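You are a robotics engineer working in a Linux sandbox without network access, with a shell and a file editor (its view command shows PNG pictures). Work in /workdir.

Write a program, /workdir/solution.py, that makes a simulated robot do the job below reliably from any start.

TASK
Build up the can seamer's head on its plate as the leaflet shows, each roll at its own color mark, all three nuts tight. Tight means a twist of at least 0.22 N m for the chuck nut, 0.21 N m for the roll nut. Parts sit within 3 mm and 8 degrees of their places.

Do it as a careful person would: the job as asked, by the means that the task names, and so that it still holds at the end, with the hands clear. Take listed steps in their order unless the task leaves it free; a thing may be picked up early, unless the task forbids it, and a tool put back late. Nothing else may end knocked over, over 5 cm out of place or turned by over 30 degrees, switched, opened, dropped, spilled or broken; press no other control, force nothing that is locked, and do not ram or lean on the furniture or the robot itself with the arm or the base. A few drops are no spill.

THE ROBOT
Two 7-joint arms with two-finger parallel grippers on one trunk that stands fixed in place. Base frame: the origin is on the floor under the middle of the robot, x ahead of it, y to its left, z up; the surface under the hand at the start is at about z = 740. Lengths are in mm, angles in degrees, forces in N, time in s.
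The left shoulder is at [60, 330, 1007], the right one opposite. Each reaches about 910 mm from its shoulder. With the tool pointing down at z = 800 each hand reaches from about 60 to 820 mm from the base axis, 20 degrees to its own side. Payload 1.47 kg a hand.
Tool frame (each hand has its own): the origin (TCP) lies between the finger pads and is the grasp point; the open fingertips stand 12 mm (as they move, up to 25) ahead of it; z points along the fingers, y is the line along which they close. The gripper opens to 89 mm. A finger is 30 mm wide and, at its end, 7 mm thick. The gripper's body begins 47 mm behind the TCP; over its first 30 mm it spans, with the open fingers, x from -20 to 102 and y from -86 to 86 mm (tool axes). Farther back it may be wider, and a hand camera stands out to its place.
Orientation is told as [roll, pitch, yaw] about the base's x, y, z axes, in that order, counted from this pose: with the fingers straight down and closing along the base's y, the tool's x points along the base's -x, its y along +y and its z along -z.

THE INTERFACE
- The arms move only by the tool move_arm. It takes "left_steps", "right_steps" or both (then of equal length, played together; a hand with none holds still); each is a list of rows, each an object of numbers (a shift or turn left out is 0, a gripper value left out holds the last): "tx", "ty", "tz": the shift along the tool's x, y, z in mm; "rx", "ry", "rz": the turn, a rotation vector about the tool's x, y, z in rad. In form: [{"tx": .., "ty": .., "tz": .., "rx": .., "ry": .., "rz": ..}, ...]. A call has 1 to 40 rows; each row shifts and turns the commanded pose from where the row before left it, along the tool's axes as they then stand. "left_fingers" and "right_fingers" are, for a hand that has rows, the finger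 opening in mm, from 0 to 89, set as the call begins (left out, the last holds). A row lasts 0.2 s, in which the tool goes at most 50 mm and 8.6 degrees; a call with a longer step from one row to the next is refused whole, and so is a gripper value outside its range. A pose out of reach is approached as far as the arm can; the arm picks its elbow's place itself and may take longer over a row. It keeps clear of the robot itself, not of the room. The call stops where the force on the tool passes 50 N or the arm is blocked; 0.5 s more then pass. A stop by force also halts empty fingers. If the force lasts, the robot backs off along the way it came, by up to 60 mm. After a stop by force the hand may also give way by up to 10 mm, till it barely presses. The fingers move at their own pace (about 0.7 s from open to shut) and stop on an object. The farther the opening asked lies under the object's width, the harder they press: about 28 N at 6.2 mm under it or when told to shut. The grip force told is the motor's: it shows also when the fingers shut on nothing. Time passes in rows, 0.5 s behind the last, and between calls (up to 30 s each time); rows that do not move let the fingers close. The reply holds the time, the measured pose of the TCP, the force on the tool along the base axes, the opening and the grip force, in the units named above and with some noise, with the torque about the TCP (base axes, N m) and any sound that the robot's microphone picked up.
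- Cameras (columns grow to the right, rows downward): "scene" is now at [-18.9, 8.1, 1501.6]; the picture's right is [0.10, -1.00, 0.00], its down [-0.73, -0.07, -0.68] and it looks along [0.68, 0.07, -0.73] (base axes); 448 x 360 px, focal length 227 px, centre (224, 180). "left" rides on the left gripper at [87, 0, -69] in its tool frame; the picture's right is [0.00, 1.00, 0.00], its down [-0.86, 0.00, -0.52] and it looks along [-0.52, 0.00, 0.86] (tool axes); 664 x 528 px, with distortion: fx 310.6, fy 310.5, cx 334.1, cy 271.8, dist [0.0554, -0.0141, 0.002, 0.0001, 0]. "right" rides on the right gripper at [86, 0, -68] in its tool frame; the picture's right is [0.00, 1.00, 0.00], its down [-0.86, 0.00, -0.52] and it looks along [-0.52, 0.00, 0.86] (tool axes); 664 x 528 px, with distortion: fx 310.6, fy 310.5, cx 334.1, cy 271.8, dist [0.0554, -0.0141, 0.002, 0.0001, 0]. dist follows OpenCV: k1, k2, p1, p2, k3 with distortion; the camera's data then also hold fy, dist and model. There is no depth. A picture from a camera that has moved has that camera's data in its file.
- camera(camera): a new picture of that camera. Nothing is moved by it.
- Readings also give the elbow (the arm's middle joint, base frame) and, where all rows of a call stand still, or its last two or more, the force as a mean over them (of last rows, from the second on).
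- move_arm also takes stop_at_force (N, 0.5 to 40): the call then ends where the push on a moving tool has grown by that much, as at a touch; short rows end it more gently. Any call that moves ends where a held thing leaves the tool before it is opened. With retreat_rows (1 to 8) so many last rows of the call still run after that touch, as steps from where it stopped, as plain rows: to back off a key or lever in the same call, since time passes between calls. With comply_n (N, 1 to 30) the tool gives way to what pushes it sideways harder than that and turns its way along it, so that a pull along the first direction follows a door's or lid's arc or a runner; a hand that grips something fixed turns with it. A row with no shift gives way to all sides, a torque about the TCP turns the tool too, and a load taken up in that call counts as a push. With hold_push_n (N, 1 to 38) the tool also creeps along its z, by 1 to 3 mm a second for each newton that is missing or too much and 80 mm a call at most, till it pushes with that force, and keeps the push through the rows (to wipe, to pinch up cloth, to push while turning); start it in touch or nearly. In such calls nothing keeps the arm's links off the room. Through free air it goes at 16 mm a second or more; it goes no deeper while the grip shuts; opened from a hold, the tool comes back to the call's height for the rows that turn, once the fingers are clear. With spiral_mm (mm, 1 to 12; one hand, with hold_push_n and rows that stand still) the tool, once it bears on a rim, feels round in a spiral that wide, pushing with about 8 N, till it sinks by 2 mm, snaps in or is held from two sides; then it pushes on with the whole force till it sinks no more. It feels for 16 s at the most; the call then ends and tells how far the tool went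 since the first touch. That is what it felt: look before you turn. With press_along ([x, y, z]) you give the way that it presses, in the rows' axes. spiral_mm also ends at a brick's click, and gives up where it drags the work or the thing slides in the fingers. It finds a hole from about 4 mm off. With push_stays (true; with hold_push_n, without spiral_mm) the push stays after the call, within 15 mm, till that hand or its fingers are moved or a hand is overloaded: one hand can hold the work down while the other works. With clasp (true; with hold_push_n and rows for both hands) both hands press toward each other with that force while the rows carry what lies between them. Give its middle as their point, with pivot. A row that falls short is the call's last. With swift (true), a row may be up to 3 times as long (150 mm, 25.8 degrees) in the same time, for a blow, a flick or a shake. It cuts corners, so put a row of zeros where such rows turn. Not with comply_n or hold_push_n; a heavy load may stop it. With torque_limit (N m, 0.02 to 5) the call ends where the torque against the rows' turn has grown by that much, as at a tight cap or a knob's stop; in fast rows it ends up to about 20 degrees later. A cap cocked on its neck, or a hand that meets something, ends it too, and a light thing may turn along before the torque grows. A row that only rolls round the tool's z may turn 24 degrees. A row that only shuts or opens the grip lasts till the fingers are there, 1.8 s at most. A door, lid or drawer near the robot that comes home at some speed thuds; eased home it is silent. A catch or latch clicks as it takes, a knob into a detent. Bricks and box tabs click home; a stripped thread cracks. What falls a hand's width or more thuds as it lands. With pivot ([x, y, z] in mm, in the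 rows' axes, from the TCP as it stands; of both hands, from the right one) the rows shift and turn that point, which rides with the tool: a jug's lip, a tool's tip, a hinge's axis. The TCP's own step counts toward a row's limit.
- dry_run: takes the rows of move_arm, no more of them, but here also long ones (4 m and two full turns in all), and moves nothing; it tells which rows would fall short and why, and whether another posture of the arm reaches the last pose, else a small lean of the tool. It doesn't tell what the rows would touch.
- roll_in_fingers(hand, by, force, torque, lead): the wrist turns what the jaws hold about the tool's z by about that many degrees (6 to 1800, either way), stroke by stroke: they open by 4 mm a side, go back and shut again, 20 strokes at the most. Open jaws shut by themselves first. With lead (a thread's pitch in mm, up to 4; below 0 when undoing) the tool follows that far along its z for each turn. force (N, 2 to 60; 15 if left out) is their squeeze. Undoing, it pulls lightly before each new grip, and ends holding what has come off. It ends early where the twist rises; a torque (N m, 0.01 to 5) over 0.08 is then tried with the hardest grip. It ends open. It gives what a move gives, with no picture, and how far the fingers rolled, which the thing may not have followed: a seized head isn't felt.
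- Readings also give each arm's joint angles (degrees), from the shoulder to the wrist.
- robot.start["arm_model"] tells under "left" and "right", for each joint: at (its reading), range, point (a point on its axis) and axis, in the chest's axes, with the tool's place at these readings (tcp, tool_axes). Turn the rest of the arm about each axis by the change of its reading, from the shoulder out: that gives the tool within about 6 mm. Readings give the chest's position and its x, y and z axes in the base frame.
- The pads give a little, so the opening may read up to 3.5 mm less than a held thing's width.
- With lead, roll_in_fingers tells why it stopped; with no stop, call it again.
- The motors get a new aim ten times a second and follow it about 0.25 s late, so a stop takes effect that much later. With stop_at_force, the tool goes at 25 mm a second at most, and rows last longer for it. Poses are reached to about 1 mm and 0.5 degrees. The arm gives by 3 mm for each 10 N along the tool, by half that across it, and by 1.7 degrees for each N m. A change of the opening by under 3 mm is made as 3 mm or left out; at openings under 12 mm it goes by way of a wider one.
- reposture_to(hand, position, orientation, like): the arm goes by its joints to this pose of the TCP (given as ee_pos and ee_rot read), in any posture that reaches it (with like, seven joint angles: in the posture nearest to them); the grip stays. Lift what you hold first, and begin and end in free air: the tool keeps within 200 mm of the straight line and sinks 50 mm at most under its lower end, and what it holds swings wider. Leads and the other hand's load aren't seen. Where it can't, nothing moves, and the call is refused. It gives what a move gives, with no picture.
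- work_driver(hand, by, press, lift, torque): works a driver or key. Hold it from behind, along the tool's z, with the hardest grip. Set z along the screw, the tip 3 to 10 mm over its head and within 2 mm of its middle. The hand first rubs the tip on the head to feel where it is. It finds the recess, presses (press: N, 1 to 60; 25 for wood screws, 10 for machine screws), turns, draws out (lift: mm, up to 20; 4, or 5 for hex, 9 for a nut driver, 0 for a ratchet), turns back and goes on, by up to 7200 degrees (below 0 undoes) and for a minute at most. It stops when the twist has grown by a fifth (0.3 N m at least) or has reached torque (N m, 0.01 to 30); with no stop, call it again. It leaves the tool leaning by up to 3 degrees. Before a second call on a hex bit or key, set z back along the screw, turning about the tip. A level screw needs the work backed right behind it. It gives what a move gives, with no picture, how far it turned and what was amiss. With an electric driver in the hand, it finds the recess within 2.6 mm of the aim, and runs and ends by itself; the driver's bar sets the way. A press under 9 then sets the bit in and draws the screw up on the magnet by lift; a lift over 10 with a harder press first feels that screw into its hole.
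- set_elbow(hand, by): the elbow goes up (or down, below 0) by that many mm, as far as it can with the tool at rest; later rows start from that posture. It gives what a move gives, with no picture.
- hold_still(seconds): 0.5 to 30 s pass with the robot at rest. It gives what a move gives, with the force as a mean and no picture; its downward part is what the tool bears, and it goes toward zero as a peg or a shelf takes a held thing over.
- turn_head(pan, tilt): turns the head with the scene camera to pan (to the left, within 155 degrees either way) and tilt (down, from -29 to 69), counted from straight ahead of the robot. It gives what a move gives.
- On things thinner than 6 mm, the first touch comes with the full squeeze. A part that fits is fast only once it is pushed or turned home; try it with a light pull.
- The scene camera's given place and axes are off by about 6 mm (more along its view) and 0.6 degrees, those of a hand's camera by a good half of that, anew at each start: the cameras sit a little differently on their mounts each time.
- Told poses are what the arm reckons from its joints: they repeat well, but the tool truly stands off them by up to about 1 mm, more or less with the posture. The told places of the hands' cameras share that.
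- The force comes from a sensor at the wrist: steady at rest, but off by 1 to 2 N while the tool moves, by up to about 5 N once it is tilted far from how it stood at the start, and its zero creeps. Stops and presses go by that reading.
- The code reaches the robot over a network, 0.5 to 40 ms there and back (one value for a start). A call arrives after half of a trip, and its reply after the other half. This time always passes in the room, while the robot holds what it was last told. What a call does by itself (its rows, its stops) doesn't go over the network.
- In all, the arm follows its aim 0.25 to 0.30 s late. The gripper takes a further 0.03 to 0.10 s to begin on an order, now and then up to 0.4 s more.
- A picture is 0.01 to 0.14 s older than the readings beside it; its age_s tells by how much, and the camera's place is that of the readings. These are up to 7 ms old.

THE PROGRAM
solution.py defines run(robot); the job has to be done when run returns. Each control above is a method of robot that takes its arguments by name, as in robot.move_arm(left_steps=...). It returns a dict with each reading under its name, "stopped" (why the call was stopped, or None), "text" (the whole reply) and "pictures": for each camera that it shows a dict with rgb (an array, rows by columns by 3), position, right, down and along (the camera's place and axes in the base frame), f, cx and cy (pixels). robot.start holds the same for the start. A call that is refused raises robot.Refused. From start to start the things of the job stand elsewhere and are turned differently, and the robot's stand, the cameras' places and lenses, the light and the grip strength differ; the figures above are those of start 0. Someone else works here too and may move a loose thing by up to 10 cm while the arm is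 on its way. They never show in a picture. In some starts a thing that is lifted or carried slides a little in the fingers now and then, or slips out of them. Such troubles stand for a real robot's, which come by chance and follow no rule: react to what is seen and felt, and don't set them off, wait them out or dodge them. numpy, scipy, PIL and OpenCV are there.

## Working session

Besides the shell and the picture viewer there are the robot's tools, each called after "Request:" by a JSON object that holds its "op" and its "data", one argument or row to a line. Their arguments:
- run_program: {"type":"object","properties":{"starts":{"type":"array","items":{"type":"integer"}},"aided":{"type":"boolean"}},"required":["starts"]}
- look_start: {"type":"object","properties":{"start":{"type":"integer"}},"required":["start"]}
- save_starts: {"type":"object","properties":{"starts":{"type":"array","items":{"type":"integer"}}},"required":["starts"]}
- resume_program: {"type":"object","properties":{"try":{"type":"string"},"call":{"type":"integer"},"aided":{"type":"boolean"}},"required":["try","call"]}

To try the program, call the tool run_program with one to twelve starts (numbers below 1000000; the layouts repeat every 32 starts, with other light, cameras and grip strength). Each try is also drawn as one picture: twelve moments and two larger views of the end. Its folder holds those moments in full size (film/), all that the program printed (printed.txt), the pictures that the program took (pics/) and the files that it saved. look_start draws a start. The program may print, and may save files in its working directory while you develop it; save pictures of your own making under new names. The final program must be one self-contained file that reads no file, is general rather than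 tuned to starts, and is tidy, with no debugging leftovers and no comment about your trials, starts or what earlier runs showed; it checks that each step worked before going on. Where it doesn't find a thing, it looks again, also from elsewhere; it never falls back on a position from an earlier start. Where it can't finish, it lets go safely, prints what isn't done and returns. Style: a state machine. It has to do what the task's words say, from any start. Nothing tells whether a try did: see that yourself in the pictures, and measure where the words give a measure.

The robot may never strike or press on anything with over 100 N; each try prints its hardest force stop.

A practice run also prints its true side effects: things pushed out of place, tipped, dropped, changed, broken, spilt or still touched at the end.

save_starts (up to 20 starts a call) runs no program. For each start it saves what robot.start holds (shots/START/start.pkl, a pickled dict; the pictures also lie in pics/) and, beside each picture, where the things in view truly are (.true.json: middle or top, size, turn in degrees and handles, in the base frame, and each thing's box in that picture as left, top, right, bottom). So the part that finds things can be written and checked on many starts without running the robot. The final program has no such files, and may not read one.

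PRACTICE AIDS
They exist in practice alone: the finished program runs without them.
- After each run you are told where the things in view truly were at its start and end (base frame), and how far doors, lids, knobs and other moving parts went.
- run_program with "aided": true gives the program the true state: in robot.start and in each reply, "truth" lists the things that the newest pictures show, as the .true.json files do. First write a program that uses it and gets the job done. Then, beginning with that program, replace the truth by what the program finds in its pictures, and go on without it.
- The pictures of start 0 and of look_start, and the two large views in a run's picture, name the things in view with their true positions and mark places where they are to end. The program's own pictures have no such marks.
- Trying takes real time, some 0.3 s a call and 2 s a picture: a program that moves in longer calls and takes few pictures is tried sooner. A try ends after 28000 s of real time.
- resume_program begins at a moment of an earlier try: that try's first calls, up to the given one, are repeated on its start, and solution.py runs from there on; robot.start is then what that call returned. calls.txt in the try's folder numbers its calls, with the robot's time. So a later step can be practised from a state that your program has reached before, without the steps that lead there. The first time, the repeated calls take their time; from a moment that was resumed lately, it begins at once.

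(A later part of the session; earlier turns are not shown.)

```bash
cd /workdir; cat src/b_vision.py
```

```text
# -------------------------------------------------------------------- vision

def camera_pose(picture):
    u, _, vt = np.linalg.svd(np.array([picture["right"], picture["down"], picture["along"]], float).T)
    return pose_at(picture["position"], u @ vt)


class View:
    """One picture with its camera; mount corrects the camera's told place (mm) and aim (degrees)."""

    def __init__(self, picture, told, mount=np.zeros(6), blockers=()):
        self.image, self.told = np.asarray(picture["rgb"], np.float32), told
        self.focal = np.array([picture["f"], picture.get("fy", picture["f"])], float)
        self.centre = np.array([picture["cx"], picture["cy"]], float)
        self.lens = np.array(picture.get("dist", np.zeros(5)), float)
        self.blockers = list(blockers)
        self.remount(mount)

    def remount(self, mount):
        self.mount = mount
        self.pose = self.told @ pose_at(mount[:3], turn(1, mount[3:]))
        self.eye = self.pose[:3, 3]

    def lower(self, height):
        """Corrects a picture that was taken lower than it was told."""
        self.told = shifted(self.told, -height * UP)
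        self.blockers = [(Thing(thing.shape, shifted(thing.pose, -height * UP)), margin) for thing, margin in self.blockers]
        self.remount(self.mount)

    def project(self, points):
        seen = (points - self.eye) @ self.pose[:3, :3]
        x, y = (np.clip(seen[..., k] / np.maximum(seen[..., 2], 1), -1.6, 1.6) for k in (0, 1))
        k1, k2, p1, p2, k3 = self.lens
        r2 = np.minimum(x * x + y * y, 2.5)
        scale = 1 + r2 * (k1 + r2 * (k2 + r2 * k3))
        return self.centre + self.focal * np.stack([x * scale + 2 * p1 * x * y + p2 * (r2 + 2 * x * x),
                                                    y * scale + 2 * p2 * x * y + p1 * (r2 + 2 * y * y)], -1)

    def rays(self, pixels):
        matrix = np.array([[self.focal[0], 0, self.centre[0]], [0, self.focal[1], self.centre[1]], [0, 0, 1]])
        flat = cv2.undistortPoints(np.array(pixels, float).reshape(-1, 1, 2), matrix, self.lens)[:, 0]
        return (np.c_[flat, np.ones(len(flat))] @ self.pose[:3, :3].T).reshape(*np.shape(pixels)[:-1], 3)

    @cached_property
    def coarse(self):
        """Every third pixel of the picture, both ways."""
        return pixel_grid(1, 1, self.image.shape[1] + 1, self.image.shape[0] + 1, 3)

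    def filled(self, mask):
        """A mask of the coarse pixels, spread over all of them."""
        return mask.repeat(3, 0).repeat(3, 1)[:self.image.shape[0], :self.image.shape[1]]

    def on_level(self, rays, height):
        return self.eye + rays * (height - self.eye[2]) / np.minimum(rays[..., 2:], -1e-3)

    def inside(self, pixels, border=3):
        return ((pixels >= border) & (pixels < np.array(self.image.shape[1::-1]) - border)).all(-1)


def sample(image, pixels, mode=cv2.INTER_LINEAR):
    return cv2.remap(image, np.asarray(pixels, np.float32), None, mode)


def find_edges(view, pixels, normals, reach):
    """Offset along each normal to the likeliest edge within reach (px), and that edge's strength."""
    offsets = np.arange(-reach - 2, reach + 2.01, 0.25)
    line, along = pixels[:, None] + normals[:, None] * offsets[:, None], normals[:, None, ::-1] * [1, -1]
    profile = sum(sample(view.image, line + k * along, cv2.INTER_CUBIC) for k in (-1, 0, 1)) / 3
    # The lens blurs in linear light, so only there is an edge steepest at its true place.
    profile = np.maximum(profile, 1)
    level = profile.mean(1, keepdims=True)
    profile = (profile / level) ** 2.2 * level / 2.2
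    slope = 4 * np.linalg.norm(gaussian_filter1d(profile, 2, axis=1, order=1), axis=2)
    before, here, after, offsets = slope[:, :-2], slope[:, 1:-1], slope[:, 2:], offsets[1:-1]
    peaks = (here > before) & (here >= after) & (np.abs(offsets) <= reach)
    best = np.arange(len(pixels)), np.argmax(peaks * here * np.exp(-0.5 * (offsets / reach) ** 2), 1)
    a, b, c = before[best], here[best], after[best]
    return offsets[best[1]] + 0.125 * (a - c) / np.minimum(a - 2 * b + c, -1e-6), b * peaks[best]


def fit_edges(views, thing, slack, reaches, axes=np.eye(3), others=(), mount_slack=np.zeros(6)):
    """Moves the thing, and if allowed the camera's mount, till its edges lie on those in the pictures.

    slack holds the expected errors along and about the axes; the result is the share of edges found.
    """
    spread = np.r_[slack, mount_slack].astype(float)
    free = np.flatnonzero(spread)
    first, middle, mount, change, support = thing.pose, thing.middle, views[0].mount, np.zeros(12), 0.0

    def apply(delta):
        spin = turn(1, axes @ delta[3:6])
        thing.pose = pose_at(middle + axes @ delta[:3] - spin @ middle, spin) @ first
        if spread[6:].any():
            for view in views:
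                view.remount(mount + delta[6:])

    for reach in reaches:
        matches = []
        for view in views:
            spacing = max(1.5, 4 * np.linalg.norm(view.eye - middle) / view.focal[0])
            points, tangents = thing.edges(view.eye, spacing, view.blockers + [(other, 0.0) for other in others])
            pixels = view.project(carry(thing.pose, points))
            normals = unit(view.project(carry(thing.pose, points + 0.1 * tangents)) - pixels)[:, ::-1] * [1, -1]
            keep = view.inside(pixels)
            if keep.sum() > 5:
                offsets, strength = find_edges(view, pixels[keep], normals[keep], reach)
                found = pixels[keep] + normals[keep] * offsets[:, None]
                matches.append((view, points[keep], normals[keep], found, np.clip((strength - 1.5) / 6, 0, 1)))
        if not matches:
            return 0.0
        trust = np.concatenate([match[4] for match in matches])

        def misses(delta):
            apply(delta)
            return np.concatenate([((view.project(carry(thing.pose, points)) - found) * normals).sum(1)
                                   for view, points, normals, found, _ in matches])

        miss = misses(change)
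        slopes = np.stack([(misses(change + 0.01 * np.eye(12)[k]) - miss) / 0.01 for k in free], 1)
        step = np.zeros(len(free))
        for _ in range(5):
            weights = 0.5 * trust / (1 + (4 * (miss + slopes @ step) / reach) ** 2)
            step = -np.linalg.solve(slopes.T @ (slopes * weights[:, None]) + np.diag(spread[free] ** -2),
                                    slopes.T @ (miss * weights) + change[free] / spread[free] ** 2)
        change[free] += step
        support = np.mean(trust * np.exp(-0.5 * (misses(change) / 0.7) ** 2))
    return support


def surest(things):
    return max(things, key=lambda thing: thing.score)


def free_sight(view, rays, blockers, reach=np.inf):
    """Which rays meet no blocker within that many times their length."""
    clear = np.ones(rays.shape[:-1], bool)
    for blocker, margin in blockers:
        clear &= blocker.entry(view.eye, rays, margin) >= reach
    return clear


def pixel_grid(left, top, right, bottom, step):
    return np.stack(np.meshgrid(np.arange(left, right, step), np.arange(top, bottom, step)), -1)


def over_table(spots):
    return (np.abs(spots[..., 0] - 620) < 370) & (np.abs(spots[..., 1]) < 640)


def colour_masks(view, plate=None):
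    """The pixels of each colour, judged against the table's green so that the light doesn't matter.

    In front of the plate, if that is given, pale and black are judged against its grey.
    """
    rows, columns = view.image.shape[:2]
    rays = view.rays(pixel_grid(4, 4, columns, rows, 8))
    logs = np.log(cv2.GaussianBlur(view.image, (0, 0), 0.7) + 6)
    table = logs[4::8, 4::8][over_table(view.on_level(rays, TABLE)) & free_sight(view, rays, view.blockers)]
    greenness = table[:, 1] - (table[:, 0] + table[:, 2]) / 2
    table = table[(greenness > 0.1) & (greenness < 0.4)]
    reference = np.median(table, 0) if len(table) > 20 else np.log([85, 115, 92])
    red, green, blue = np.moveaxis(logs - reference, -1, 0)
    red, blue, bright = red - green, blue - green, (red + green + blue) / 3
    grey = (red > 0.17) & (red < 0.45) & (blue > 0.02) & (blue < 0.45)
    lighter, darker = 0.05, -0.1
    ground = plate and view.filled(np.isfinite(plate.entry(view.eye, view.rays(view.coarse))))
    if np.any(ground):
        level = np.percentile(bright[ground], 35)
        lighter, darker = np.where(ground, level + 0.3, lighter), np.where(ground, level - 0.35, darker)
    return {"pale": grey & (bright > lighter),
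            "grey": grey & (bright > -0.75) & (bright < 0.3),
            "black": (grey & (bright < darker)) | ((bright < -0.8) & (red > 0.08) & (red < 0.6) & (blue > 0))
                     | ((bright < -1.2) & (np.maximum(red, np.abs(blue)) < 0.4)),
            "blue": (blue > 0.45) & (red < 0.12),
            "gold": (blue < -0.62) & (red > 0) & (red < 0.75),
            "bronze": (red > 0.42) & (red < 1.1) & (blue < -0.08) & (blue > -0.75),
            "red": (red > 0.9) & (blue > -0.45)}


def match_outline(view, mask, height, centre, span, yaws, weights):
    """Best level pose, near centre, for a pattern of weights(x, y) laid over a mask seen from above."""
    cell = 3.0
    steps = np.arange(-span - 260, span + 260, cell)
    grid = np.stack(np.broadcast_arrays(centre[0] + steps[:, None], centre[1] + steps, height), -1)
    above = sample(2 * mask.astype(np.float32) - 1, view.project(grid))
    above *= free_sight(view, grid - view.eye, view.blockers)
    allowed = (np.abs(steps[:, None]) <= span) & (np.abs(steps) <= span)
    x, y = np.meshgrid(*[np.arange(-84, 85) * cell] * 2, indexing="ij")
    best = -np.inf, None
    for yaw in yaws:
        cos, sin = turn(yaw)[:2, 0]
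        pattern = weights(cos * x + sin * y, cos * y - sin * x).astype(np.float32)
        scores = cv2.filter2D(above, -1, pattern / np.abs(pattern).sum(), borderType=cv2.BORDER_CONSTANT) * allowed
        if scores.max() > best[0]:
            best = scores.max(), pose_at(grid[np.unravel_index(scores.argmax(), scores.shape)], turn(yaw))
    return best


def find_plate(view, centre, span):
    """The plate as a grey rectangle with table round it, or None."""
    def weights(x, y):
        beyond = np.maximum(np.abs(x) - 60, np.abs(y) - 95)
        return 1.0 * ((beyond < 0) & (beyond > -25)) - 1.0 * ((beyond > 0) & (beyond < 18))

    score, pose = match_outline(view, colour_masks(view)["grey"], PLATE_TOP, centre, span, range(-40, 41, 2), weights)
    return Thing(PLATE, pose, score) if score > 0.4 else None


def find_leaflet(view, plate):
    """The leaflet, by the pale foot of its page somewhere behind the plate, or None."""
    def weights(x, y):
        foot = np.sign(x - 4.5) * (np.abs(x - 4.5) < 12) * (np.abs(y) < 210)
        return foot - 1.0 * ((x > 0) & (x < 30) & (np.abs(np.abs(y) - 228) < 12))

    score, pose = match_outline(view, colour_masks(view)["pale"], TABLE, carry(plate.pose, [220, 0, 0]), 150,
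                                range(-20, 21), weights)
    return Thing(LEAFLET, pose @ pose_at([0, 0, 0], turn(LEAFLET_LEAN, [0, 1, 0])), score) if score > 0.35 else None


def gold_side(view, plate):
    """+1 if the gold mark is on the plate's left and the blue one on its right, -1 if the reverse, 0 if unseen."""
    masks, votes = colour_masks(view), 0.0
    for side in (1, -1):
        label = [[-60, side * y, z] for y in range(40, 80, 2) for z in (-9, -7.5, -6, -4.5)]
        pixels = view.project(carry(plate.pose, label))[None]
        gold, blue = (sample(masks[colour].astype(np.float32), pixels).mean() for colour in ("gold", "blue"))
        votes += side * (gold - blue)
    return int(np.sign(votes)) if abs(votes) > 0.25 else 0


def match_colour(view, evidence, part, span, resting=True):
    """Slides a part by up to span to where its colour fills it and ends round it.

    evidence is +1 on that colour, -1 off it and 0 where hidden; returns the agreement and the share in sight.
    """
    middle = part.middle
    scale = view.focal[0] / ((middle - view.eye) @ view.pose[:3, 2])
    corners = view.project(part.skin)
    low, high = corners.min(0) - 6 * scale - 2, corners.max(0) + 6 * scale + 2
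    step = max(1.0, scale)
    pixels = pixel_grid(*low, *high, step)
    rays = view.rays(pixels)
    depth = part.entry(view.eye, rays)
    own = np.isfinite(depth)
    band = np.isfinite(part.entry(view.eye, rays, 4.0)) & np.isinf(part.entry(view.eye, rays, 1.2))
    if resting and part.shape.colour == "pale":
        # Bright metal mirrors the table in its walls, so only the faces count.
        hits = view.eye + rays * np.where(own, depth, 0)[..., None]
        own &= part.distance(hits + 0.5 * UP) > 0.4
        for hole in part.shape.holes:
            in_hole = own & (hole.distance(carry(inverse(part.pose), hits)) < 0.01)
            own, band = own & ~in_hole, band | in_hole
    pattern = ((own / max(own.sum(), 1) - band / max(band.sum(), 1)) / 2).astype(np.float32)
    pad = int(span * scale / step)
    around = sample(evidence, pixel_grid(*(low - pad * step), *(high + pad * step), step))
    scores = cv2.matchTemplate(around, pattern, cv2.TM_CCORR)
    row, column = np.unravel_index(scores.argmax(), scores.shape)
    in_sight = np.abs(around[row:row + len(own), column:column + own.shape[1]] * pattern).sum()
    pixel = view.project(middle) + (np.array([column, row]) - pad) * step
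    part.pose = shifted(part.pose, view.on_level(view.rays(pixel), middle[2]) - middle) if pad else part.pose
    return scores.max(), in_sight


def fit_loose(view, evidence, lying, blockers):
    """The part, turned and slid from where it is lying till it best explains a patch of colour; or None."""
    period = lying.shape.period if round(lying.tilt) % 180 == 0 else 360
    guesses = [lying.turned(turn(yaw)) for yaw in range(0, int(period) or 1, 10)]
    for guess in guesses:
        guess.score = match_colour(view, evidence, guess, 18)[0]
    ways = [guess for guess in guesses if guess.score >= max(0.25, surest(guesses).score - 0.12)]
    for way in ways:
        match_colour(view, evidence, way, 6)
        scale = view.focal[0] / np.linalg.norm(way.middle - view.eye)
        reaches = (2 + 2 * scale, 2 + scale, 2, 1.5)
        support = fit_edges([view], way, [2, 2, 0, 0, 0, 10 if period else 0], reaches, others=blockers)
        agreement, in_sight = match_colour(view, evidence, way, 0)
        way.score = (agreement / in_sight + support) / 2 if in_sight > 0.75 else 0.0
    return surest(ways) if ways else None


def colour_patches(view, mask):
    """Where each patch of a mask lies on the table, and its area there."""
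    patches = cv2.morphologyEx(mask.astype(np.uint8), cv2.MORPH_CLOSE, np.ones((3, 3)))
    _, _, stats, middles = cv2.connectedComponentsWithStats(patches)
    for area, middle in zip(stats[1:, cv2.CC_STAT_AREA], middles[1:]):
        spot = view.on_level(view.rays(middle), TABLE + 12)
        yield spot, area * ((spot - view.eye) @ view.pose[:3, 2] / view.focal[0]) ** 2


def find_parts(view, shapes, upset, fixtures):
    """The parts of these shapes that lie on the table; those of the upset shapes may lie any way up."""
    spots = view.on_level(view.rays(view.coarse), TABLE + 4)
    sight = free_sight(view, spots - view.eye, view.blockers + [(thing, 3.0) for thing in fixtures], 1)
    sight = view.filled(sight & over_table(spots) & (np.linalg.norm(spots - view.eye, axis=-1) < 620))
    masks, found = colour_masks(view), []
    for shape in shapes:
        evidence = ((2.0 * masks[shape.colour] - 1) * sight).astype(np.float32)
        tilts = [0] + [rest for rest in shape.rests if shape in upset and (rest < 180 or not shape.two_faced)]
        for (spot, area), tilt in product(colour_patches(view, evidence > 0), tilts):
            if (0.1 if shape in upset else 0.25) < area / (4 * shape.solids[0].half[:2].prod()) < 4:
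                lying = Thing(shape, pose_at(spot, turn(tilt, [1, 0, 0]))).laid_at(spot)
                found.append(fit_loose(view, evidence, lying, fixtures))
    parts = []
    for part in sorted(filter(None, found), key=lambda part: -part.score):
        sure = part.score > (0.7 if part.shape.colour == "pale" else 0.52)
        if sure and all(other.distance(part.middle) > 6 and other.apart(part) > 18 for other in parts):
            parts.append(part)
    return parts


def stray_evidence(view, colour, plate, known):
    """+1 where a picture shows a colour and -1 where it doesn't, or 0 where a known thing accounts for that."""
    rays = view.rays(view.coarse)
    alike = view.blockers + [(thing, 2.0) for thing in known if thing.shape.colour in (colour, "")]
    unexplained = view.filled(free_sight(view, rays, alike))
    bare = view.filled(free_sight(view, rays, [(thing, 0.0) for thing in known]))
    return np.where(colour_masks(view, plate)[colour], 1.0, -1.0 * bare).astype(np.float32) * unexplained


def attitudes(shape):
    """Turns that cover all the ways in which a part can lie."""
    for tilt in range(0, 91 if shape.two_faced else 181, 18):
        headings = np.linspace(0, 360, max(1, round(18 * np.sin(np.radians(tilt)))), endpoint=False)
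        for heading, spin in product(headings, range(0, int(shape.period) or 1, 30)):
            yield turn(heading) @ turn(tilt, [1, 0, 0]) @ turn(spin)


def triangulate(sights, part, span):
    """Moves a part to where its colour fills it in all the views; returns how well it does."""
    matrix, vector, score = 1e-3 * np.eye(3), 1e-3 * part.middle, 0.0
    for view, evidence in sights:
        twin = Thing(part.shape, part.pose)
        agreement = match_colour(view, evidence, twin, span, resting=False)[0]
        ray = unit(twin.middle - view.eye)
        across = max(agreement, 0) * (np.eye(3) - np.outer(ray, ray))
        matrix, vector, score = matrix + across, vector + across @ view.eye, score + agreement
    part.pose = shifted(part.pose, np.linalg.solve(matrix, vector) - part.middle)
    return score / len(sights)


def likeliest_spot(sights, centre):
    """The point near centre at which the evidence of all the views meets, and the sum of it there."""
    steps = np.arange(-150, 151, 3.0)
    grid = np.stack(np.meshgrid(centre[0] + steps, centre[1] + steps, np.arange(TABLE, PLATE_TOP + 70, 3.0)), -1)
    grid = grid.reshape(len(steps), -1, 3)
    votes = sum(sample(cv2.GaussianBlur(evidence, (0, 0), 5), view.project(grid)) for view, evidence in sights)
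    return grid.reshape(-1, 3)[votes.argmax()], votes.max()


def find_stray(views, shape, centre, plate, known):
    """A part near centre in any attitude and at any height, from several views of that place; or None."""
    known = [Thing(POSTS, plate.pose)] + [thing for thing in known if thing.shape not in (PLATE, PEDESTAL)]
    sights = [(view, stray_evidence(view, shape.colour, plate, known)) for view in views]
    spot, votes = likeliest_spot(sights, centre)
    if votes < 0.7:
        return None
    sights = [(view, evidence) for view, evidence in sights if view.inside(view.project(spot))]

    def is_possible(part, give):
        points = part.skin
        room = np.min([points[:, 2] - TABLE] + [thing.distance(points) for thing in known + [plate]], 0)
        return np.mean(room < -give) < 0.03

    def refined(part):
        support = fit_edges(views, part, [4, 4, 4, 15, 15, 15], (10, 8, 6, 4, 3, 2, 2), others=known)
        agreement = triangulate(sights, Thing(shape, part.pose), 0)
        part.score = support + agreement / 2 if support > 0.42 and agreement > 0.33 and is_possible(part, 3) else 0.0
        return part

    guesses = [Thing(shape, pose_at(spot - axes @ shape.middle, axes)) for axes in attitudes(shape)]
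    for guess in guesses:
        guess.score = triangulate(sights, guess, shape.extent) - 0.2 * (not is_possible(guess, 6))
    ways = [refined(guess) for guess in sorted(guesses, key=lambda guess: -guess.score)[:30]]
    for way in sorted(ways, key=lambda way: -way.score)[:4]:
        ways += [refined(way.turned(turn(angle, axis))) for angle in (-30, 30, 180) for axis in way.pose[:3, :3].T]
    return replace(surest(ways), astray=True) if surest(ways).score else None


def fit_held(view, part, axes, others):
    """Finds where a part sits between the fingers, whose axes are given; returns the share of edges found."""
    first, spin = part.pose, 4 if part.shape.period else 0
    middle = carry(first, [0, 0, part.shape.tips + 3])

    def guess(slack, across=0, along=0, swing=0):
        swung = turn(swing, axes[:, 1])
        twin = Thing(part.shape, pose_at(middle + axes @ [across, 0, along] - swung @ middle, swung) @ first)
        twin.score = fit_edges([view], twin, slack, (8, 6, 4, 3, 2, 2), axes, others)
        return twin

    best = guess([2, 0.5, 0, 0, 0, spin])
    if best.score < 0.4 or gap(best.pose, first) > 1.6:
        # It may have slid down the pads, or along them in any way and swung between them.
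        slid = surest(guess([0.6, 0.5, 4, 0, 0, spin], 0, along) for along in (-4, 0, 4, 8))
        swung = surest(guess([4, 0.5, 4, 0.3, 10, 2 * spin], *start)
                       for start in product((0, -4, 4), (0, -4, 4, 8), (0, -14, 14)))
        best = slid if slid.score > best.score - 0.02 else best
        best = swung if swung.score > best.score + 0.1 else best
        part.pose = best.pose
    return best.score


def colour_share(view, part, others):
    """How much of what should be in sight of a part has its colour."""
    outline = view.project(part.skin)
    pixels = pixel_grid(*outline.min(0), *outline.max(0), 2)
    rays = view.rays(pixels)
    depth = part.entry(view.eye, rays)
    own = np.isfinite(depth) & free_sight(view, rays, view.blockers + [(other, 0.0) for other in others], 0.995 * depth)
    mask = colour_masks(view)[part.shape.colour].astype(np.float32)
    return sample(mask, pixels)[own].sum() / max(own.sum(), 1)


def refind(view, known, others):
    """A part that is still where it was known to be, by its edges alone, which shade and glare don't hide; or None."""
    if np.linalg.norm(known.middle - view.eye) > 300 or not view.inside(view.project(known.skin)).all():
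        return None
    twin = replace(known)
    twin.score = fit_edges([view], twin, [2, 2, 0, 0, 0, 3], (6, 4, 3, 2, 2), others=others)
    return twin if twin.score > (0.4 if known.astray else 0.55) else None


def is_gone(view, known, others):
    """Whether a part's place is in full sight and shows nothing of its colour."""
    points = known.skin
    in_sight = view.inside(view.project(points), 12) & (np.linalg.norm(points - view.eye, axis=1) < 400)
    in_sight &= free_sight(view, points - view.eye, view.blockers + [(other, 4.0) for other in others])
    return in_sight.all() and colour_share(view, known, []) < 0.25


def fit_on_post(view, shape, seat, travel, others):
    """The part as it sits on its post, anywhere from its seat up to travel above; None if it isn't there."""
    best = None
    for height in np.arange(0, travel + 2, 3.0):
        part = Thing(shape, shifted(seat, height * UP))
        part.score = fit_edges([view], part, [0.3, 0.3, 3, 0, 0, 1 if shape.period else 0], (4, 3, 2, 2), others=others)
        if best is None or part.score > best.score + 0.02:
            best = part
    return best if best.score > 0.42 and colour_share(view, best, others) > 0.5 else None
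```

```bash
cd /workdir; cat src/c_motion.py src/d_plan.py
```

```text
# -------------------------------------------------------------------- motion

FINGERS_DOWN = np.diag([-1.0, 1.0, -1.0])
WIDE_OPEN = 89
TRAVEL_LEVEL = PLATE_TOP + 72   # above everything that can stand on the plate
LOOK_LEVEL = TABLE + 72         # above everything that can stand on the table
WRIST = [0, 0, -247]            # in the tool frame
WRIST_RANGE = 148.0             # either way from the camera facing away from the shoulder


class Dropped(Exception):
    """The part is no longer between the fingers."""


class Hindered(Exception):
    """A move did not end where it should."""


def tool_pose(position, yaw, pitch=0.0, roll=0.0):
    return pose_at(position, Rotation.from_euler("xyz", [roll, pitch, yaw], degrees=True).as_matrix() @ FINGERS_DOWN)


def angles_of(pose):
    """Yaw, pitch and roll of a tool pose."""
    return Rotation.from_matrix(pose[:3, :3] @ FINGERS_DOWN).as_euler("xyz", degrees=True)[::-1].copy()


def grip_on(shape, yaw, tilt):
    """The tool's pose in a part's frame; a tilted hand takes it nearer to the pads' lower corner."""
    axes, lean = tool_pose([0, 0, 0], yaw, tilt)[:3, :3], np.sin(np.radians(tilt))
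    aside = np.clip(25 * lean, -8, 8)
    tips = shape.tips + (15 - abs(aside)) * abs(lean)
    return pose_at(tips * UP + axes @ [aside, 0, -tip_reach(shape.girth)], axes)


def eased(count):
    """Shares of a way, one a row, that start and end gently."""
    steps = np.minimum(np.minimum(np.arange(1, count + 1), np.arange(count, 0, -1)), 3)
    return np.cumsum(steps) / steps.sum()


class Arm:
    """One arm with its gripper and camera."""

    def __init__(self, robot, side):
        self.robot, self.side = robot, side
        self.sign = 1 if side == "left" else -1
        self.shoulder = np.array([60.0, 330.0 * self.sign, 1007.0])
        self.reading = robot.start
        self.height_error = 0.0    # of the told poses
        self.mount = np.zeros(6)
        self.plate = None          # the plate's pose as this arm finds it
        self.held = None           # the part in the fingers, posed in the tool frame
        self.girth = 0.0           # its width there
        self.failures = []         # tool poses that were tried in vain
        self.aim = self.pose
        self.camera = inverse(self.pose) @ camera_pose(robot.start["pictures"][side])

    def read(self, name):
        return np.array(self.reading[f"{self.side}_{name}"], float)

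    @property
    def pose(self):
        return tool_pose(self.read("ee_pos") - self.height_error * UP, *self.read("ee_rot")[::-1])

    @property
    def hand(self):
        return Thing(hand_shape(round(float(self.read("gripper_width")))), self.pose)

    @property
    def load(self):
        return Thing(self.held.shape, self.pose @ self.held.pose)

    def look(self):
        picture = self.robot.camera(camera=self.side)["pictures"][self.side]
        return View(picture, self.pose @ self.camera, self.mount, [(self.hand, 1.0)])

    def heading(self, position):
        return bearing(position[:2] - self.shoulder[:2])

    def wrist(self, pose):
        """How far a pose turns the wrist from the middle of its range."""
        return wrapped(angles_of(pose)[0] - self.heading(pose[:3, 3]) - 180)

    def facing(self, position, wrist, pitch=0.0):
        return tool_pose(position, self.heading(position) + 180 + wrist, pitch)

    def slack(self, pose):
        """How much farther the arm could stretch at a pose."""
        back = self.shoulder - carry(pose, WRIST)
        along = back @ pose[:3, 2]
        return 648.9 - np.hypot(along, np.sqrt(back @ back - along ** 2) - 76)

    def within_reach(self, pose, margin):
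        """The pose, drawn toward the shoulder as far as needed."""
        inward = unit((self.shoulder - pose[:3, 3]) * [1, 1, 0])
        return shifted(pose, inward * 1.1 * max(0.0, margin - self.slack(pose)))

    def at_level(self, pose, level):
        """The pose, raised or lowered till the lowest point of the hand and its load is at a level."""
        lowest = carry(pose, hand_skin(20))[:, 2].min()
        if self.held:
            lowest = min(lowest, carry(pose, self.held.skin)[:, 2].min())
        return shifted(pose, (level - lowest) * UP)

    def note(self, reply, trust=1.0):
        """Takes in a reply; trust is how far the commanded pose is drawn to the measured one."""
        self.reading = reply
        error = inverse(self.aim) @ self.pose
        if reply["stopped"]:
            trust = 1.0
        spin = Rotation.from_matrix(error[:3, :3]).as_rotvec()
        self.aim = self.aim @ pose_at(trust * error[:3, 3], Rotation.from_rotvec(trust * spin).as_matrix())
        if self.held and self.is_empty():
            raise Dropped(f"the {self.held.shape.name} slipped out")

    def is_empty(self):
        return self.read("gripper_width") < self.girth / 2 - 1

    def move(self, poses, trust=0.0, fingers=None, **options):
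        """Runs through poses, one a row; returns why it stopped early, if it did."""
        if fingers is not None:
            options[f"{self.side}_fingers"] = float(fingers)
        for start in range(0, len(poses), 40):
            rows, aim = [], self.aim
            for pose in poses[start:start + 40]:
                step, aim = inverse(aim) @ pose, pose
                values = np.r_[step[:3, 3], Rotation.from_matrix(step[:3, :3]).as_rotvec()].round(6)
                rows.append(dict(zip(("tx", "ty", "tz", "rx", "ry", "rz"), values.tolist())))
            reply = self.robot.move_arm(**{f"{self.side}_steps": rows}, **options)
            self.aim = aim
            self.note(reply, trust if start + 40 >= len(poses) else 0.0)
            if reply["stopped"]:
                return reply["stopped"]
        return None

    def set_fingers(self, opening):
        self.move([self.aim], fingers=min(opening, WIDE_OPEN))

    def line(self, start, end, start_wrist, pace):
        """Eased poses along a straight line, with the wrist turning the way that stays in its range."""
        first, last = angles_of(start), angles_of(end)
        first[0] = self.heading(start[:3, 3]) + 180 + start_wrist
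        last[0] = self.heading(end[:3, 3]) + 180 + self.wrist(end)
        shift, swing = end[:3, 3] - start[:3, 3], last - first
        shares = eased(int(max(np.linalg.norm(shift) / pace, np.linalg.norm(swing) / 7.8)) + 3)
        margin = min(self.slack(start), self.slack(end), 15)
        return [self.within_reach(tool_pose(start[:3, 3] + share * shift, *(first + share * swing)), margin)
                for share in shares] + [end]

    @property
    def winding(self):
        """The wrist's present turn, which may be over half a round."""
        joint = self.sign * self.read("joint angles")[6]
        return joint + wrapped(self.wrist(self.aim) - joint)

    def glide(self, *waypoints, pace=36.0, fingers=None):
        """Moves through free air."""
        poses, start, wrist = [], self.aim, self.winding
        for end in waypoints:
            poses += self.line(start, end, wrist, pace)
            start, wrist = end, self.wrist(end)
        stopped = self.move(poses + [start], 0.4, fingers)
        if stopped or np.linalg.norm(self.pose[:3, 3] - start[:3, 3]) > 4 or abs(self.wrist(self.pose) - wrist) > 4:
            self.aim = self.pose
            self.failures.append(start)
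            raise Hindered(stopped or "the arm fell short")

    def rise(self):
        """Straight up to the travel level, if below it."""
        for _ in range(2):
            height = self.at_level(self.pose, TRAVEL_LEVEL)[2, 3] - self.pose[2, 3]
            if height > 3:
                shares = [*eased(int(height / 20) + 3), 1]
                if self.move([shifted(self.aim, share * height * UP) for share in shares], 1.0):
                    raise Hindered("the hand could not rise")

    def travel(self, target, fingers=None):
        """Up, over everything and down to a pose."""
        self.rise()
        above = self.at_level(target, TRAVEL_LEVEL)
        self.glide(*([above, target] if above[2, 3] > target[2, 3] + 3 else [target]), fingers=fingers)

    def feel_to(self, target, force, pace):
        """Moves slowly in a straight line; returns whether it was stopped by a touch."""
        shift = target[:3, 3] - self.aim[:3, 3]
        count = int(np.linalg.norm(shift) / pace) + 1
        poses = [shifted(target, -shift * left / count) for left in range(count - 1, -1, -1)]
        return bool(self.move(poses, stop_at_force=force))

    def press_down(self, poses, force, **options):
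        """Keeps a downward push through the poses."""
        self.move(poses, 1.0, hold_push_n=force, press_along=(-UP @ self.aim[:3, :3]).tolist(), **options)

    def let_go(self, play):
        self.held = None
        self.set_fingers(self.girth + play)

    @property
    def is_contorted(self):
        """Whether the shoulder or the wrist has folded over to its other side."""
        _, _, twist, _, roll, _, _ = self.read("joint angles")
        return max(abs(twist), abs(roll)) > 95

    def set_posture(self):
        """Brings the elbow up and the upper arm to lean forward, far from the ends of the joints."""
        _, lean, twist = self.read("joint angles")[:3]
        if lean < 0 or abs(twist) > 45 or self.is_contorted:
            like = [-self.sign * self.heading(self.pose[:3, 3]), 15, 0, 95, 0, 70, self.sign * self.wrist(self.pose)]
            self.note(self.robot.reposture_to(hand=self.side, position=self.read("ee_pos").tolist(),
                                              orientation=self.read("ee_rot").tolist(), like=[float(a) for a in like]))


# ------------------------------------------------------------------ planning

YAWS = range(0, 360, 10)
PITCHES = range(-35, 81, 5)   # below these the camera would meet the table, above them the wrist
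APPROACH_PLAY = (14, 7)   # how much wider than a part the fingers come down: roomy, narrow
RELEASE_PLAY = 7


@dataclass(eq=False)
class Step:
    """One part of the leaflet's sequence, with heights counted from the plate's top."""
    shape: Shape
    y: float
    seat: float
    ledge: float         # the lowest edge on which it can catch
    post: float
    pitch: float = 0.0   # of a nut's thread
    twist: float = 0.0   # at which a nut is tight, in N m

    def pose(self, plate):
        return plate @ pose_at([0, self.y, self.seat])


def leaflet_steps(gold):
    """The leaflet's sequence; gold is the side of the plate, +1 for the left, that bears the gold mark."""
    steps = [Step(SPACER, 0, 0, 17.5, 55), Step(CHUCK, 0, 19, 35.4, 55), Step(CHUCK_NUT, 0, 36, 55, 55, 1.5, 0.22)]
    for shapes, *measures in (((ARM, ARM), 0, 18.5, 24), ((BUSHING, BUSHING), 14, 43, 60),
                              ((GOLD_ROLL, BLUE_ROLL), 18.5, 37, 60), ((COLLAR, COLLAR), 37, 43, 60),
                              ((ROLL_NUT, ROLL_NUT), 45, 60, 60, 1.25, 0.21)):
        steps += [Step(shape, side * STUD_Y, *measures) for shape, side in zip(shapes, (gold, -gold))]
    return steps


@dataclass(eq=False)
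class Grip:
    """A way to take a part: by which arm, how, and whether it can go straight onto the plate so."""
    cost: float
    arm: Arm = None
    part: Thing = None
    tool: np.ndarray = None   # in the part's frame
    girth: float = 0.0
    play: float = 0.0
    direct: bool = False
    doubt: float = 4.0        # how much narrower the part may turn out


def clearance(points, obstacles):
    """Least distance from the points to any of the obstacles, each less its margin."""
    least = 20.0
    for obstacle, margin in obstacles:
        near = points[np.linalg.norm(points - obstacle.pose[:3, 3], axis=1) < obstacle.shape.extent + 20]
        if len(near):
            least = min(least, obstacle.distance(near).min() - margin)
    return least


def pose_cost(arm, tool, opening, obstacles):
    """How awkward it is to come straight down to a tool pose; infinite if it can't be done."""
    slack = min(arm.slack(tool), arm.slack(shifted(tool, (TRAVEL_LEVEL + 40 - tool[2, 3]) * UP)))
    wrist = abs(arm.wrist(tool))
    across = arm.sign * (arm.plate[1, 3] - tool[1, 3])
    inward = tool[:2, 2] @ unit(arm.shoulder[:2] - tool[:2, 3])
    if slack < 2 or wrist > WRIST_RANGE or across > 200 or inward > 0.6:
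        return np.inf
    points = carry(tool, hand_skin(round(min(opening, WIDE_OPEN))))
    room = 3 * clearance(points, obstacles)
    if room < 3 or points[:, 2].min() < TABLE + 1:
        return np.inf
    room = min(room, *(clearance(points + height * UP, obstacles) for height in (6, 22, 45)))
    if room < 1:
        return np.inf
    cramped = 400 - np.linalg.norm((carry(tool, WRIST) - arm.shoulder)[:2])
    failed = sum(gap(tool, other) < 10 and np.trace(tool[:3, :3].T @ other[:3, :3]) > 2.9 for other in arm.failures)
    return (0.5 * max(0, 22 - slack) + 0.1 * max(0, wrist - 110) + 0.1 * max(0, cramped) + 40 * max(0, inward - 0.3)
            + 2 * max(0, 9 - room) + 0.005 * wrist + 25 * failed)


def yaw_costs(arm, shape, pose, tilt, play, obstacles):
    return np.array([pose_cost(arm, pose @ grip_on(shape, yaw, tilt), shape.girth + play, obstacles) for yaw in YAWS])


def alike_turns(shape):
    """The turns about its axis that leave a part fitting its place."""
    return range(0, 360, int(shape.period) or YAWS.step)


def plan_grip(arms, part, around, step=None, mounted=None):
    """The best grip on a loose part; with a step, preferably one that also suits its place on the plate."""
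    if part.tilt > 12:
        return plan_turning(arms, part, around)
    shape, best = part.shape, Grip(np.inf)
    # An arm is steadiest when the fingers close along its length.
    style = 3 * np.abs(np.cos(np.radians(YAWS))) if shape is ARM else np.zeros(len(YAWS))
    for tilt, play, arm in product(sorted(range(-35, 36, 5), key=abs), APPROACH_PLAY, arms):
        basic = 0.8 * abs(tilt) + (APPROACH_PLAY[0] - play)
        if basic >= best.cost:
            continue
        taking = basic + style + yaw_costs(arm, shape, part.pose, tilt, play, around)
        options = [(taking + 30, False)]
        if step and not part.astray and abs(tilt) <= 10 and np.isfinite(taking).any():
            placing = yaw_costs(arm, shape, step.pose(arm.plate), tilt, RELEASE_PLAY, mounted)
            placing = np.min([np.roll(placing, spin // YAWS.step) for spin in alike_turns(shape)], 0)
            options.append((taking + placing, True))
        for costs, direct in options:
            if costs.min() < best.cost:
                best = Grip(costs.min(), arm, part, grip_on(shape, YAWS[costs.argmin()], tilt), shape.girth, play, direct)
    return best


def landing_cost(held, girth, pitch):
    """How poor it is to let a part, posed in the tool frame, go on the table from a hand at this pitch."""
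    tool = tool_pose([0, 0, 0], 0, pitch)
    part = Thing(held.shape, tool @ held.pose)
    drop = max(0, part.skin[:, 2].min() - (hand_skin(round(girth)) @ tool[2, :3]).min())
    # From a small tilt it falls upright; from its side it takes one more turn.
    outcomes = [(part.tilt / 8) ** 2 + max(0, part.tilt - 62) ** 2]
    outcomes += [50 + ((part.tilt - rest) / 3) ** 2 for rest in part.shape.rests if rest < 180]
    return min(outcomes) + (pitch / 20) ** 2 + (drop / 3) ** 2


def turning_grips(part):
    """Grips across a tipped part's handle, as cost and tool pose, the best first."""
    handle, grips = part.shape.handle, []
    girth, floor = round(2 * handle.half[0]), part.skin[:, 2].min()
    line = carry(part.pose, handle.centre + np.linspace(-1, 1, 15)[:, None] * handle.half[2] * UP)
    for facing, pitch, aside, depth in product((0, 180), PITCHES, range(-10, 11, 2), (3, 5, 8, 11)):
        axes = tool_pose([0, 0, 0], bearing(part.pose[:, 2]) + facing, pitch)[:3, :3]
        tool = pose_at(line.mean(0) + axes @ [aside, 0, depth - tip_reach(girth)], axes)
        local = carry(inverse(tool), line)
        on_pads = np.mean((np.abs(local[:, 0]) < 14) & (local[:, 2] < tip_reach(girth) - 1))
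        if on_pads > 0.6 and carry(tool, hand_skin(girth))[:, 2].min() > floor + 1.5:
            held = Thing(part.shape, inverse(tool) @ part.pose)
            landing = min(landing_cost(held, girth, after) for after in PITCHES)
            grips.append((landing + (pitch / 20) ** 2 + (aside / 5) ** 2 + (11 - depth) / 2 + 20 * (1 - on_pads), tool))
    return sorted(grips, key=lambda grip: grip[0])


def plan_turning(arms, part, around):
    """The best grip by which to turn a tipped part toward upright, about the line along which the fingers close."""
    girth, best = 2 * part.shape.handle.half[0], Grip(np.inf)
    spins = YAWS[::2] if part.rest == 180 else (0, -12, 12, -24, 24, -36, 36)
    for (basic, level), spin, play, arm in product(turning_grips(part), spins, APPROACH_PLAY, arms):
        basic += APPROACH_PLAY[0] - play + (0 if part.rest == 180 else abs(spin) / 2)
        if basic < best.cost:
            grip = pose_at([0, 0, 0], turn(spin)) @ inverse(part.pose) @ level
            cost = basic + pose_cost(arm, part.pose @ grip, girth + play, around + [(part, 0.0)])
            if cost < best.cost:
                best = Grip(cost, arm, part, grip, girth, play)
    return best


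def rough_grips(part):
    """Grips from above on a part in any attitude, as cost, tool pose and width, the best first."""
    points = carry(part.pose, np.vstack([solid.skin(2.5) for solid in part.shape.solids])) - part.middle
    grips = []
    for yaw, pitch, aside, depth in product(YAWS, (-25, 0, 25), range(-24, 25, 8), range(-20, 13, 4)):
        axes = tool_pose([0, 0, 0], yaw, pitch)[:3, :3]
        local = points @ axes - [aside, 0, depth]
        between = local[(np.abs(local[:, 0]) < 15) & (local[:, 2] < 0) & (local[:, 2] > -37)]
        low, high = (between[:, 1].min(), between[:, 1].max()) if len(between) else (0, 0)
        if 7 < high - low < 70:
            one, other = (between[np.abs(between[:, 1] - side) < 1].mean(0) for side in (low, high))
            skew = np.linalg.norm((one - other)[::2]) / (high - low)
            bite = min(-one[2], -other[2], 15 - abs(one[0]), 15 - abs(other[0]))
            if skew < 0.5 and bite > 2:
                lever = abs((one[0] + other[0]) / 2 + aside)
                tool = pose_at(part.middle + axes @ [aside, (low + high) / 2, depth - tip_reach(high - low)], axes)
                grips.append((60 * skew ** 2 + 3 * max(0, 6 - bite) + lever / 2 + (pitch / 15) ** 2, tool, high - low))
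    return sorted(grips, key=lambda grip: grip[0])


def plan_rough_grip(arms, part, around):
    """Any grip that will lift a part out of an awkward place."""
    best = Grip(np.inf)
    for (basic, tool, width), play, arm in product(rough_grips(part), APPROACH_PLAY, arms):
        basic += APPROACH_PLAY[0] - play
        if basic < best.cost:
            cost = basic + pose_cost(arm, tool, width + play, around + [(part, 0.0)])
            if cost < best.cost:
                best = Grip(cost, arm, part, inverse(part.pose) @ tool, width, play, doubt=width / 2)
    return best


def best_release(arm, tools, obstacles):
    """The least awkward of some tool poses in which to let the held part go, and its cost."""
    costs = [pose_cost(arm, tool, arm.girth + RELEASE_PLAY, obstacles) + 0.02 * abs(arm.wrist(tool) - arm.winding)
             for tool in tools]
    return tools[np.argmin(costs)], min(costs)


def plan_set_down(arm, taker, obstacles):
    """A tool pose that puts the held part on a roomy spot of the table, in easy reach of the taker; or None."""
    spots = np.array([[x, arm.plate[1, 3] + y, TABLE] for x in range(400, 700, 20) for y in range(-300, 301, 20)], float)
    room = np.min([obstacle.distance(spots + 4 * UP) for obstacle, _ in obstacles], 0) - arm.held.shape.solids[0].half[0]
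    costs = np.maximum(0, 75 - room) + 0.03 * np.linalg.norm(spots - arm.pose[:3, 3], axis=1)
    for user in (arm, taker):
        costs += np.maximum(0, np.abs(np.linalg.norm(spots[:, :2] - user.shoulder[:2], axis=1) - 530) - 110)
        costs += np.maximum(0, user.sign * (user.plate[1, 3] - spots[:, 1]) - 150)
    best, least = None, np.inf
    for pitch, index in product(PITCHES, np.argsort(costs)[:40:2]):
        basic = landing_cost(arm.held, arm.girth, pitch) + 0.3 * costs[index]
        if basic < least and room[index] > 15:
            level = arm.at_level(tool_pose(spots[index], 0, pitch), TABLE + 1.5)
            tool, cost = best_release(arm, [tool_pose(level[:3, 3], yaw, pitch) for yaw in YAWS[::2]], obstacles)
            if basic + cost < least:
                best, least = tool, basic + cost
    return best
```

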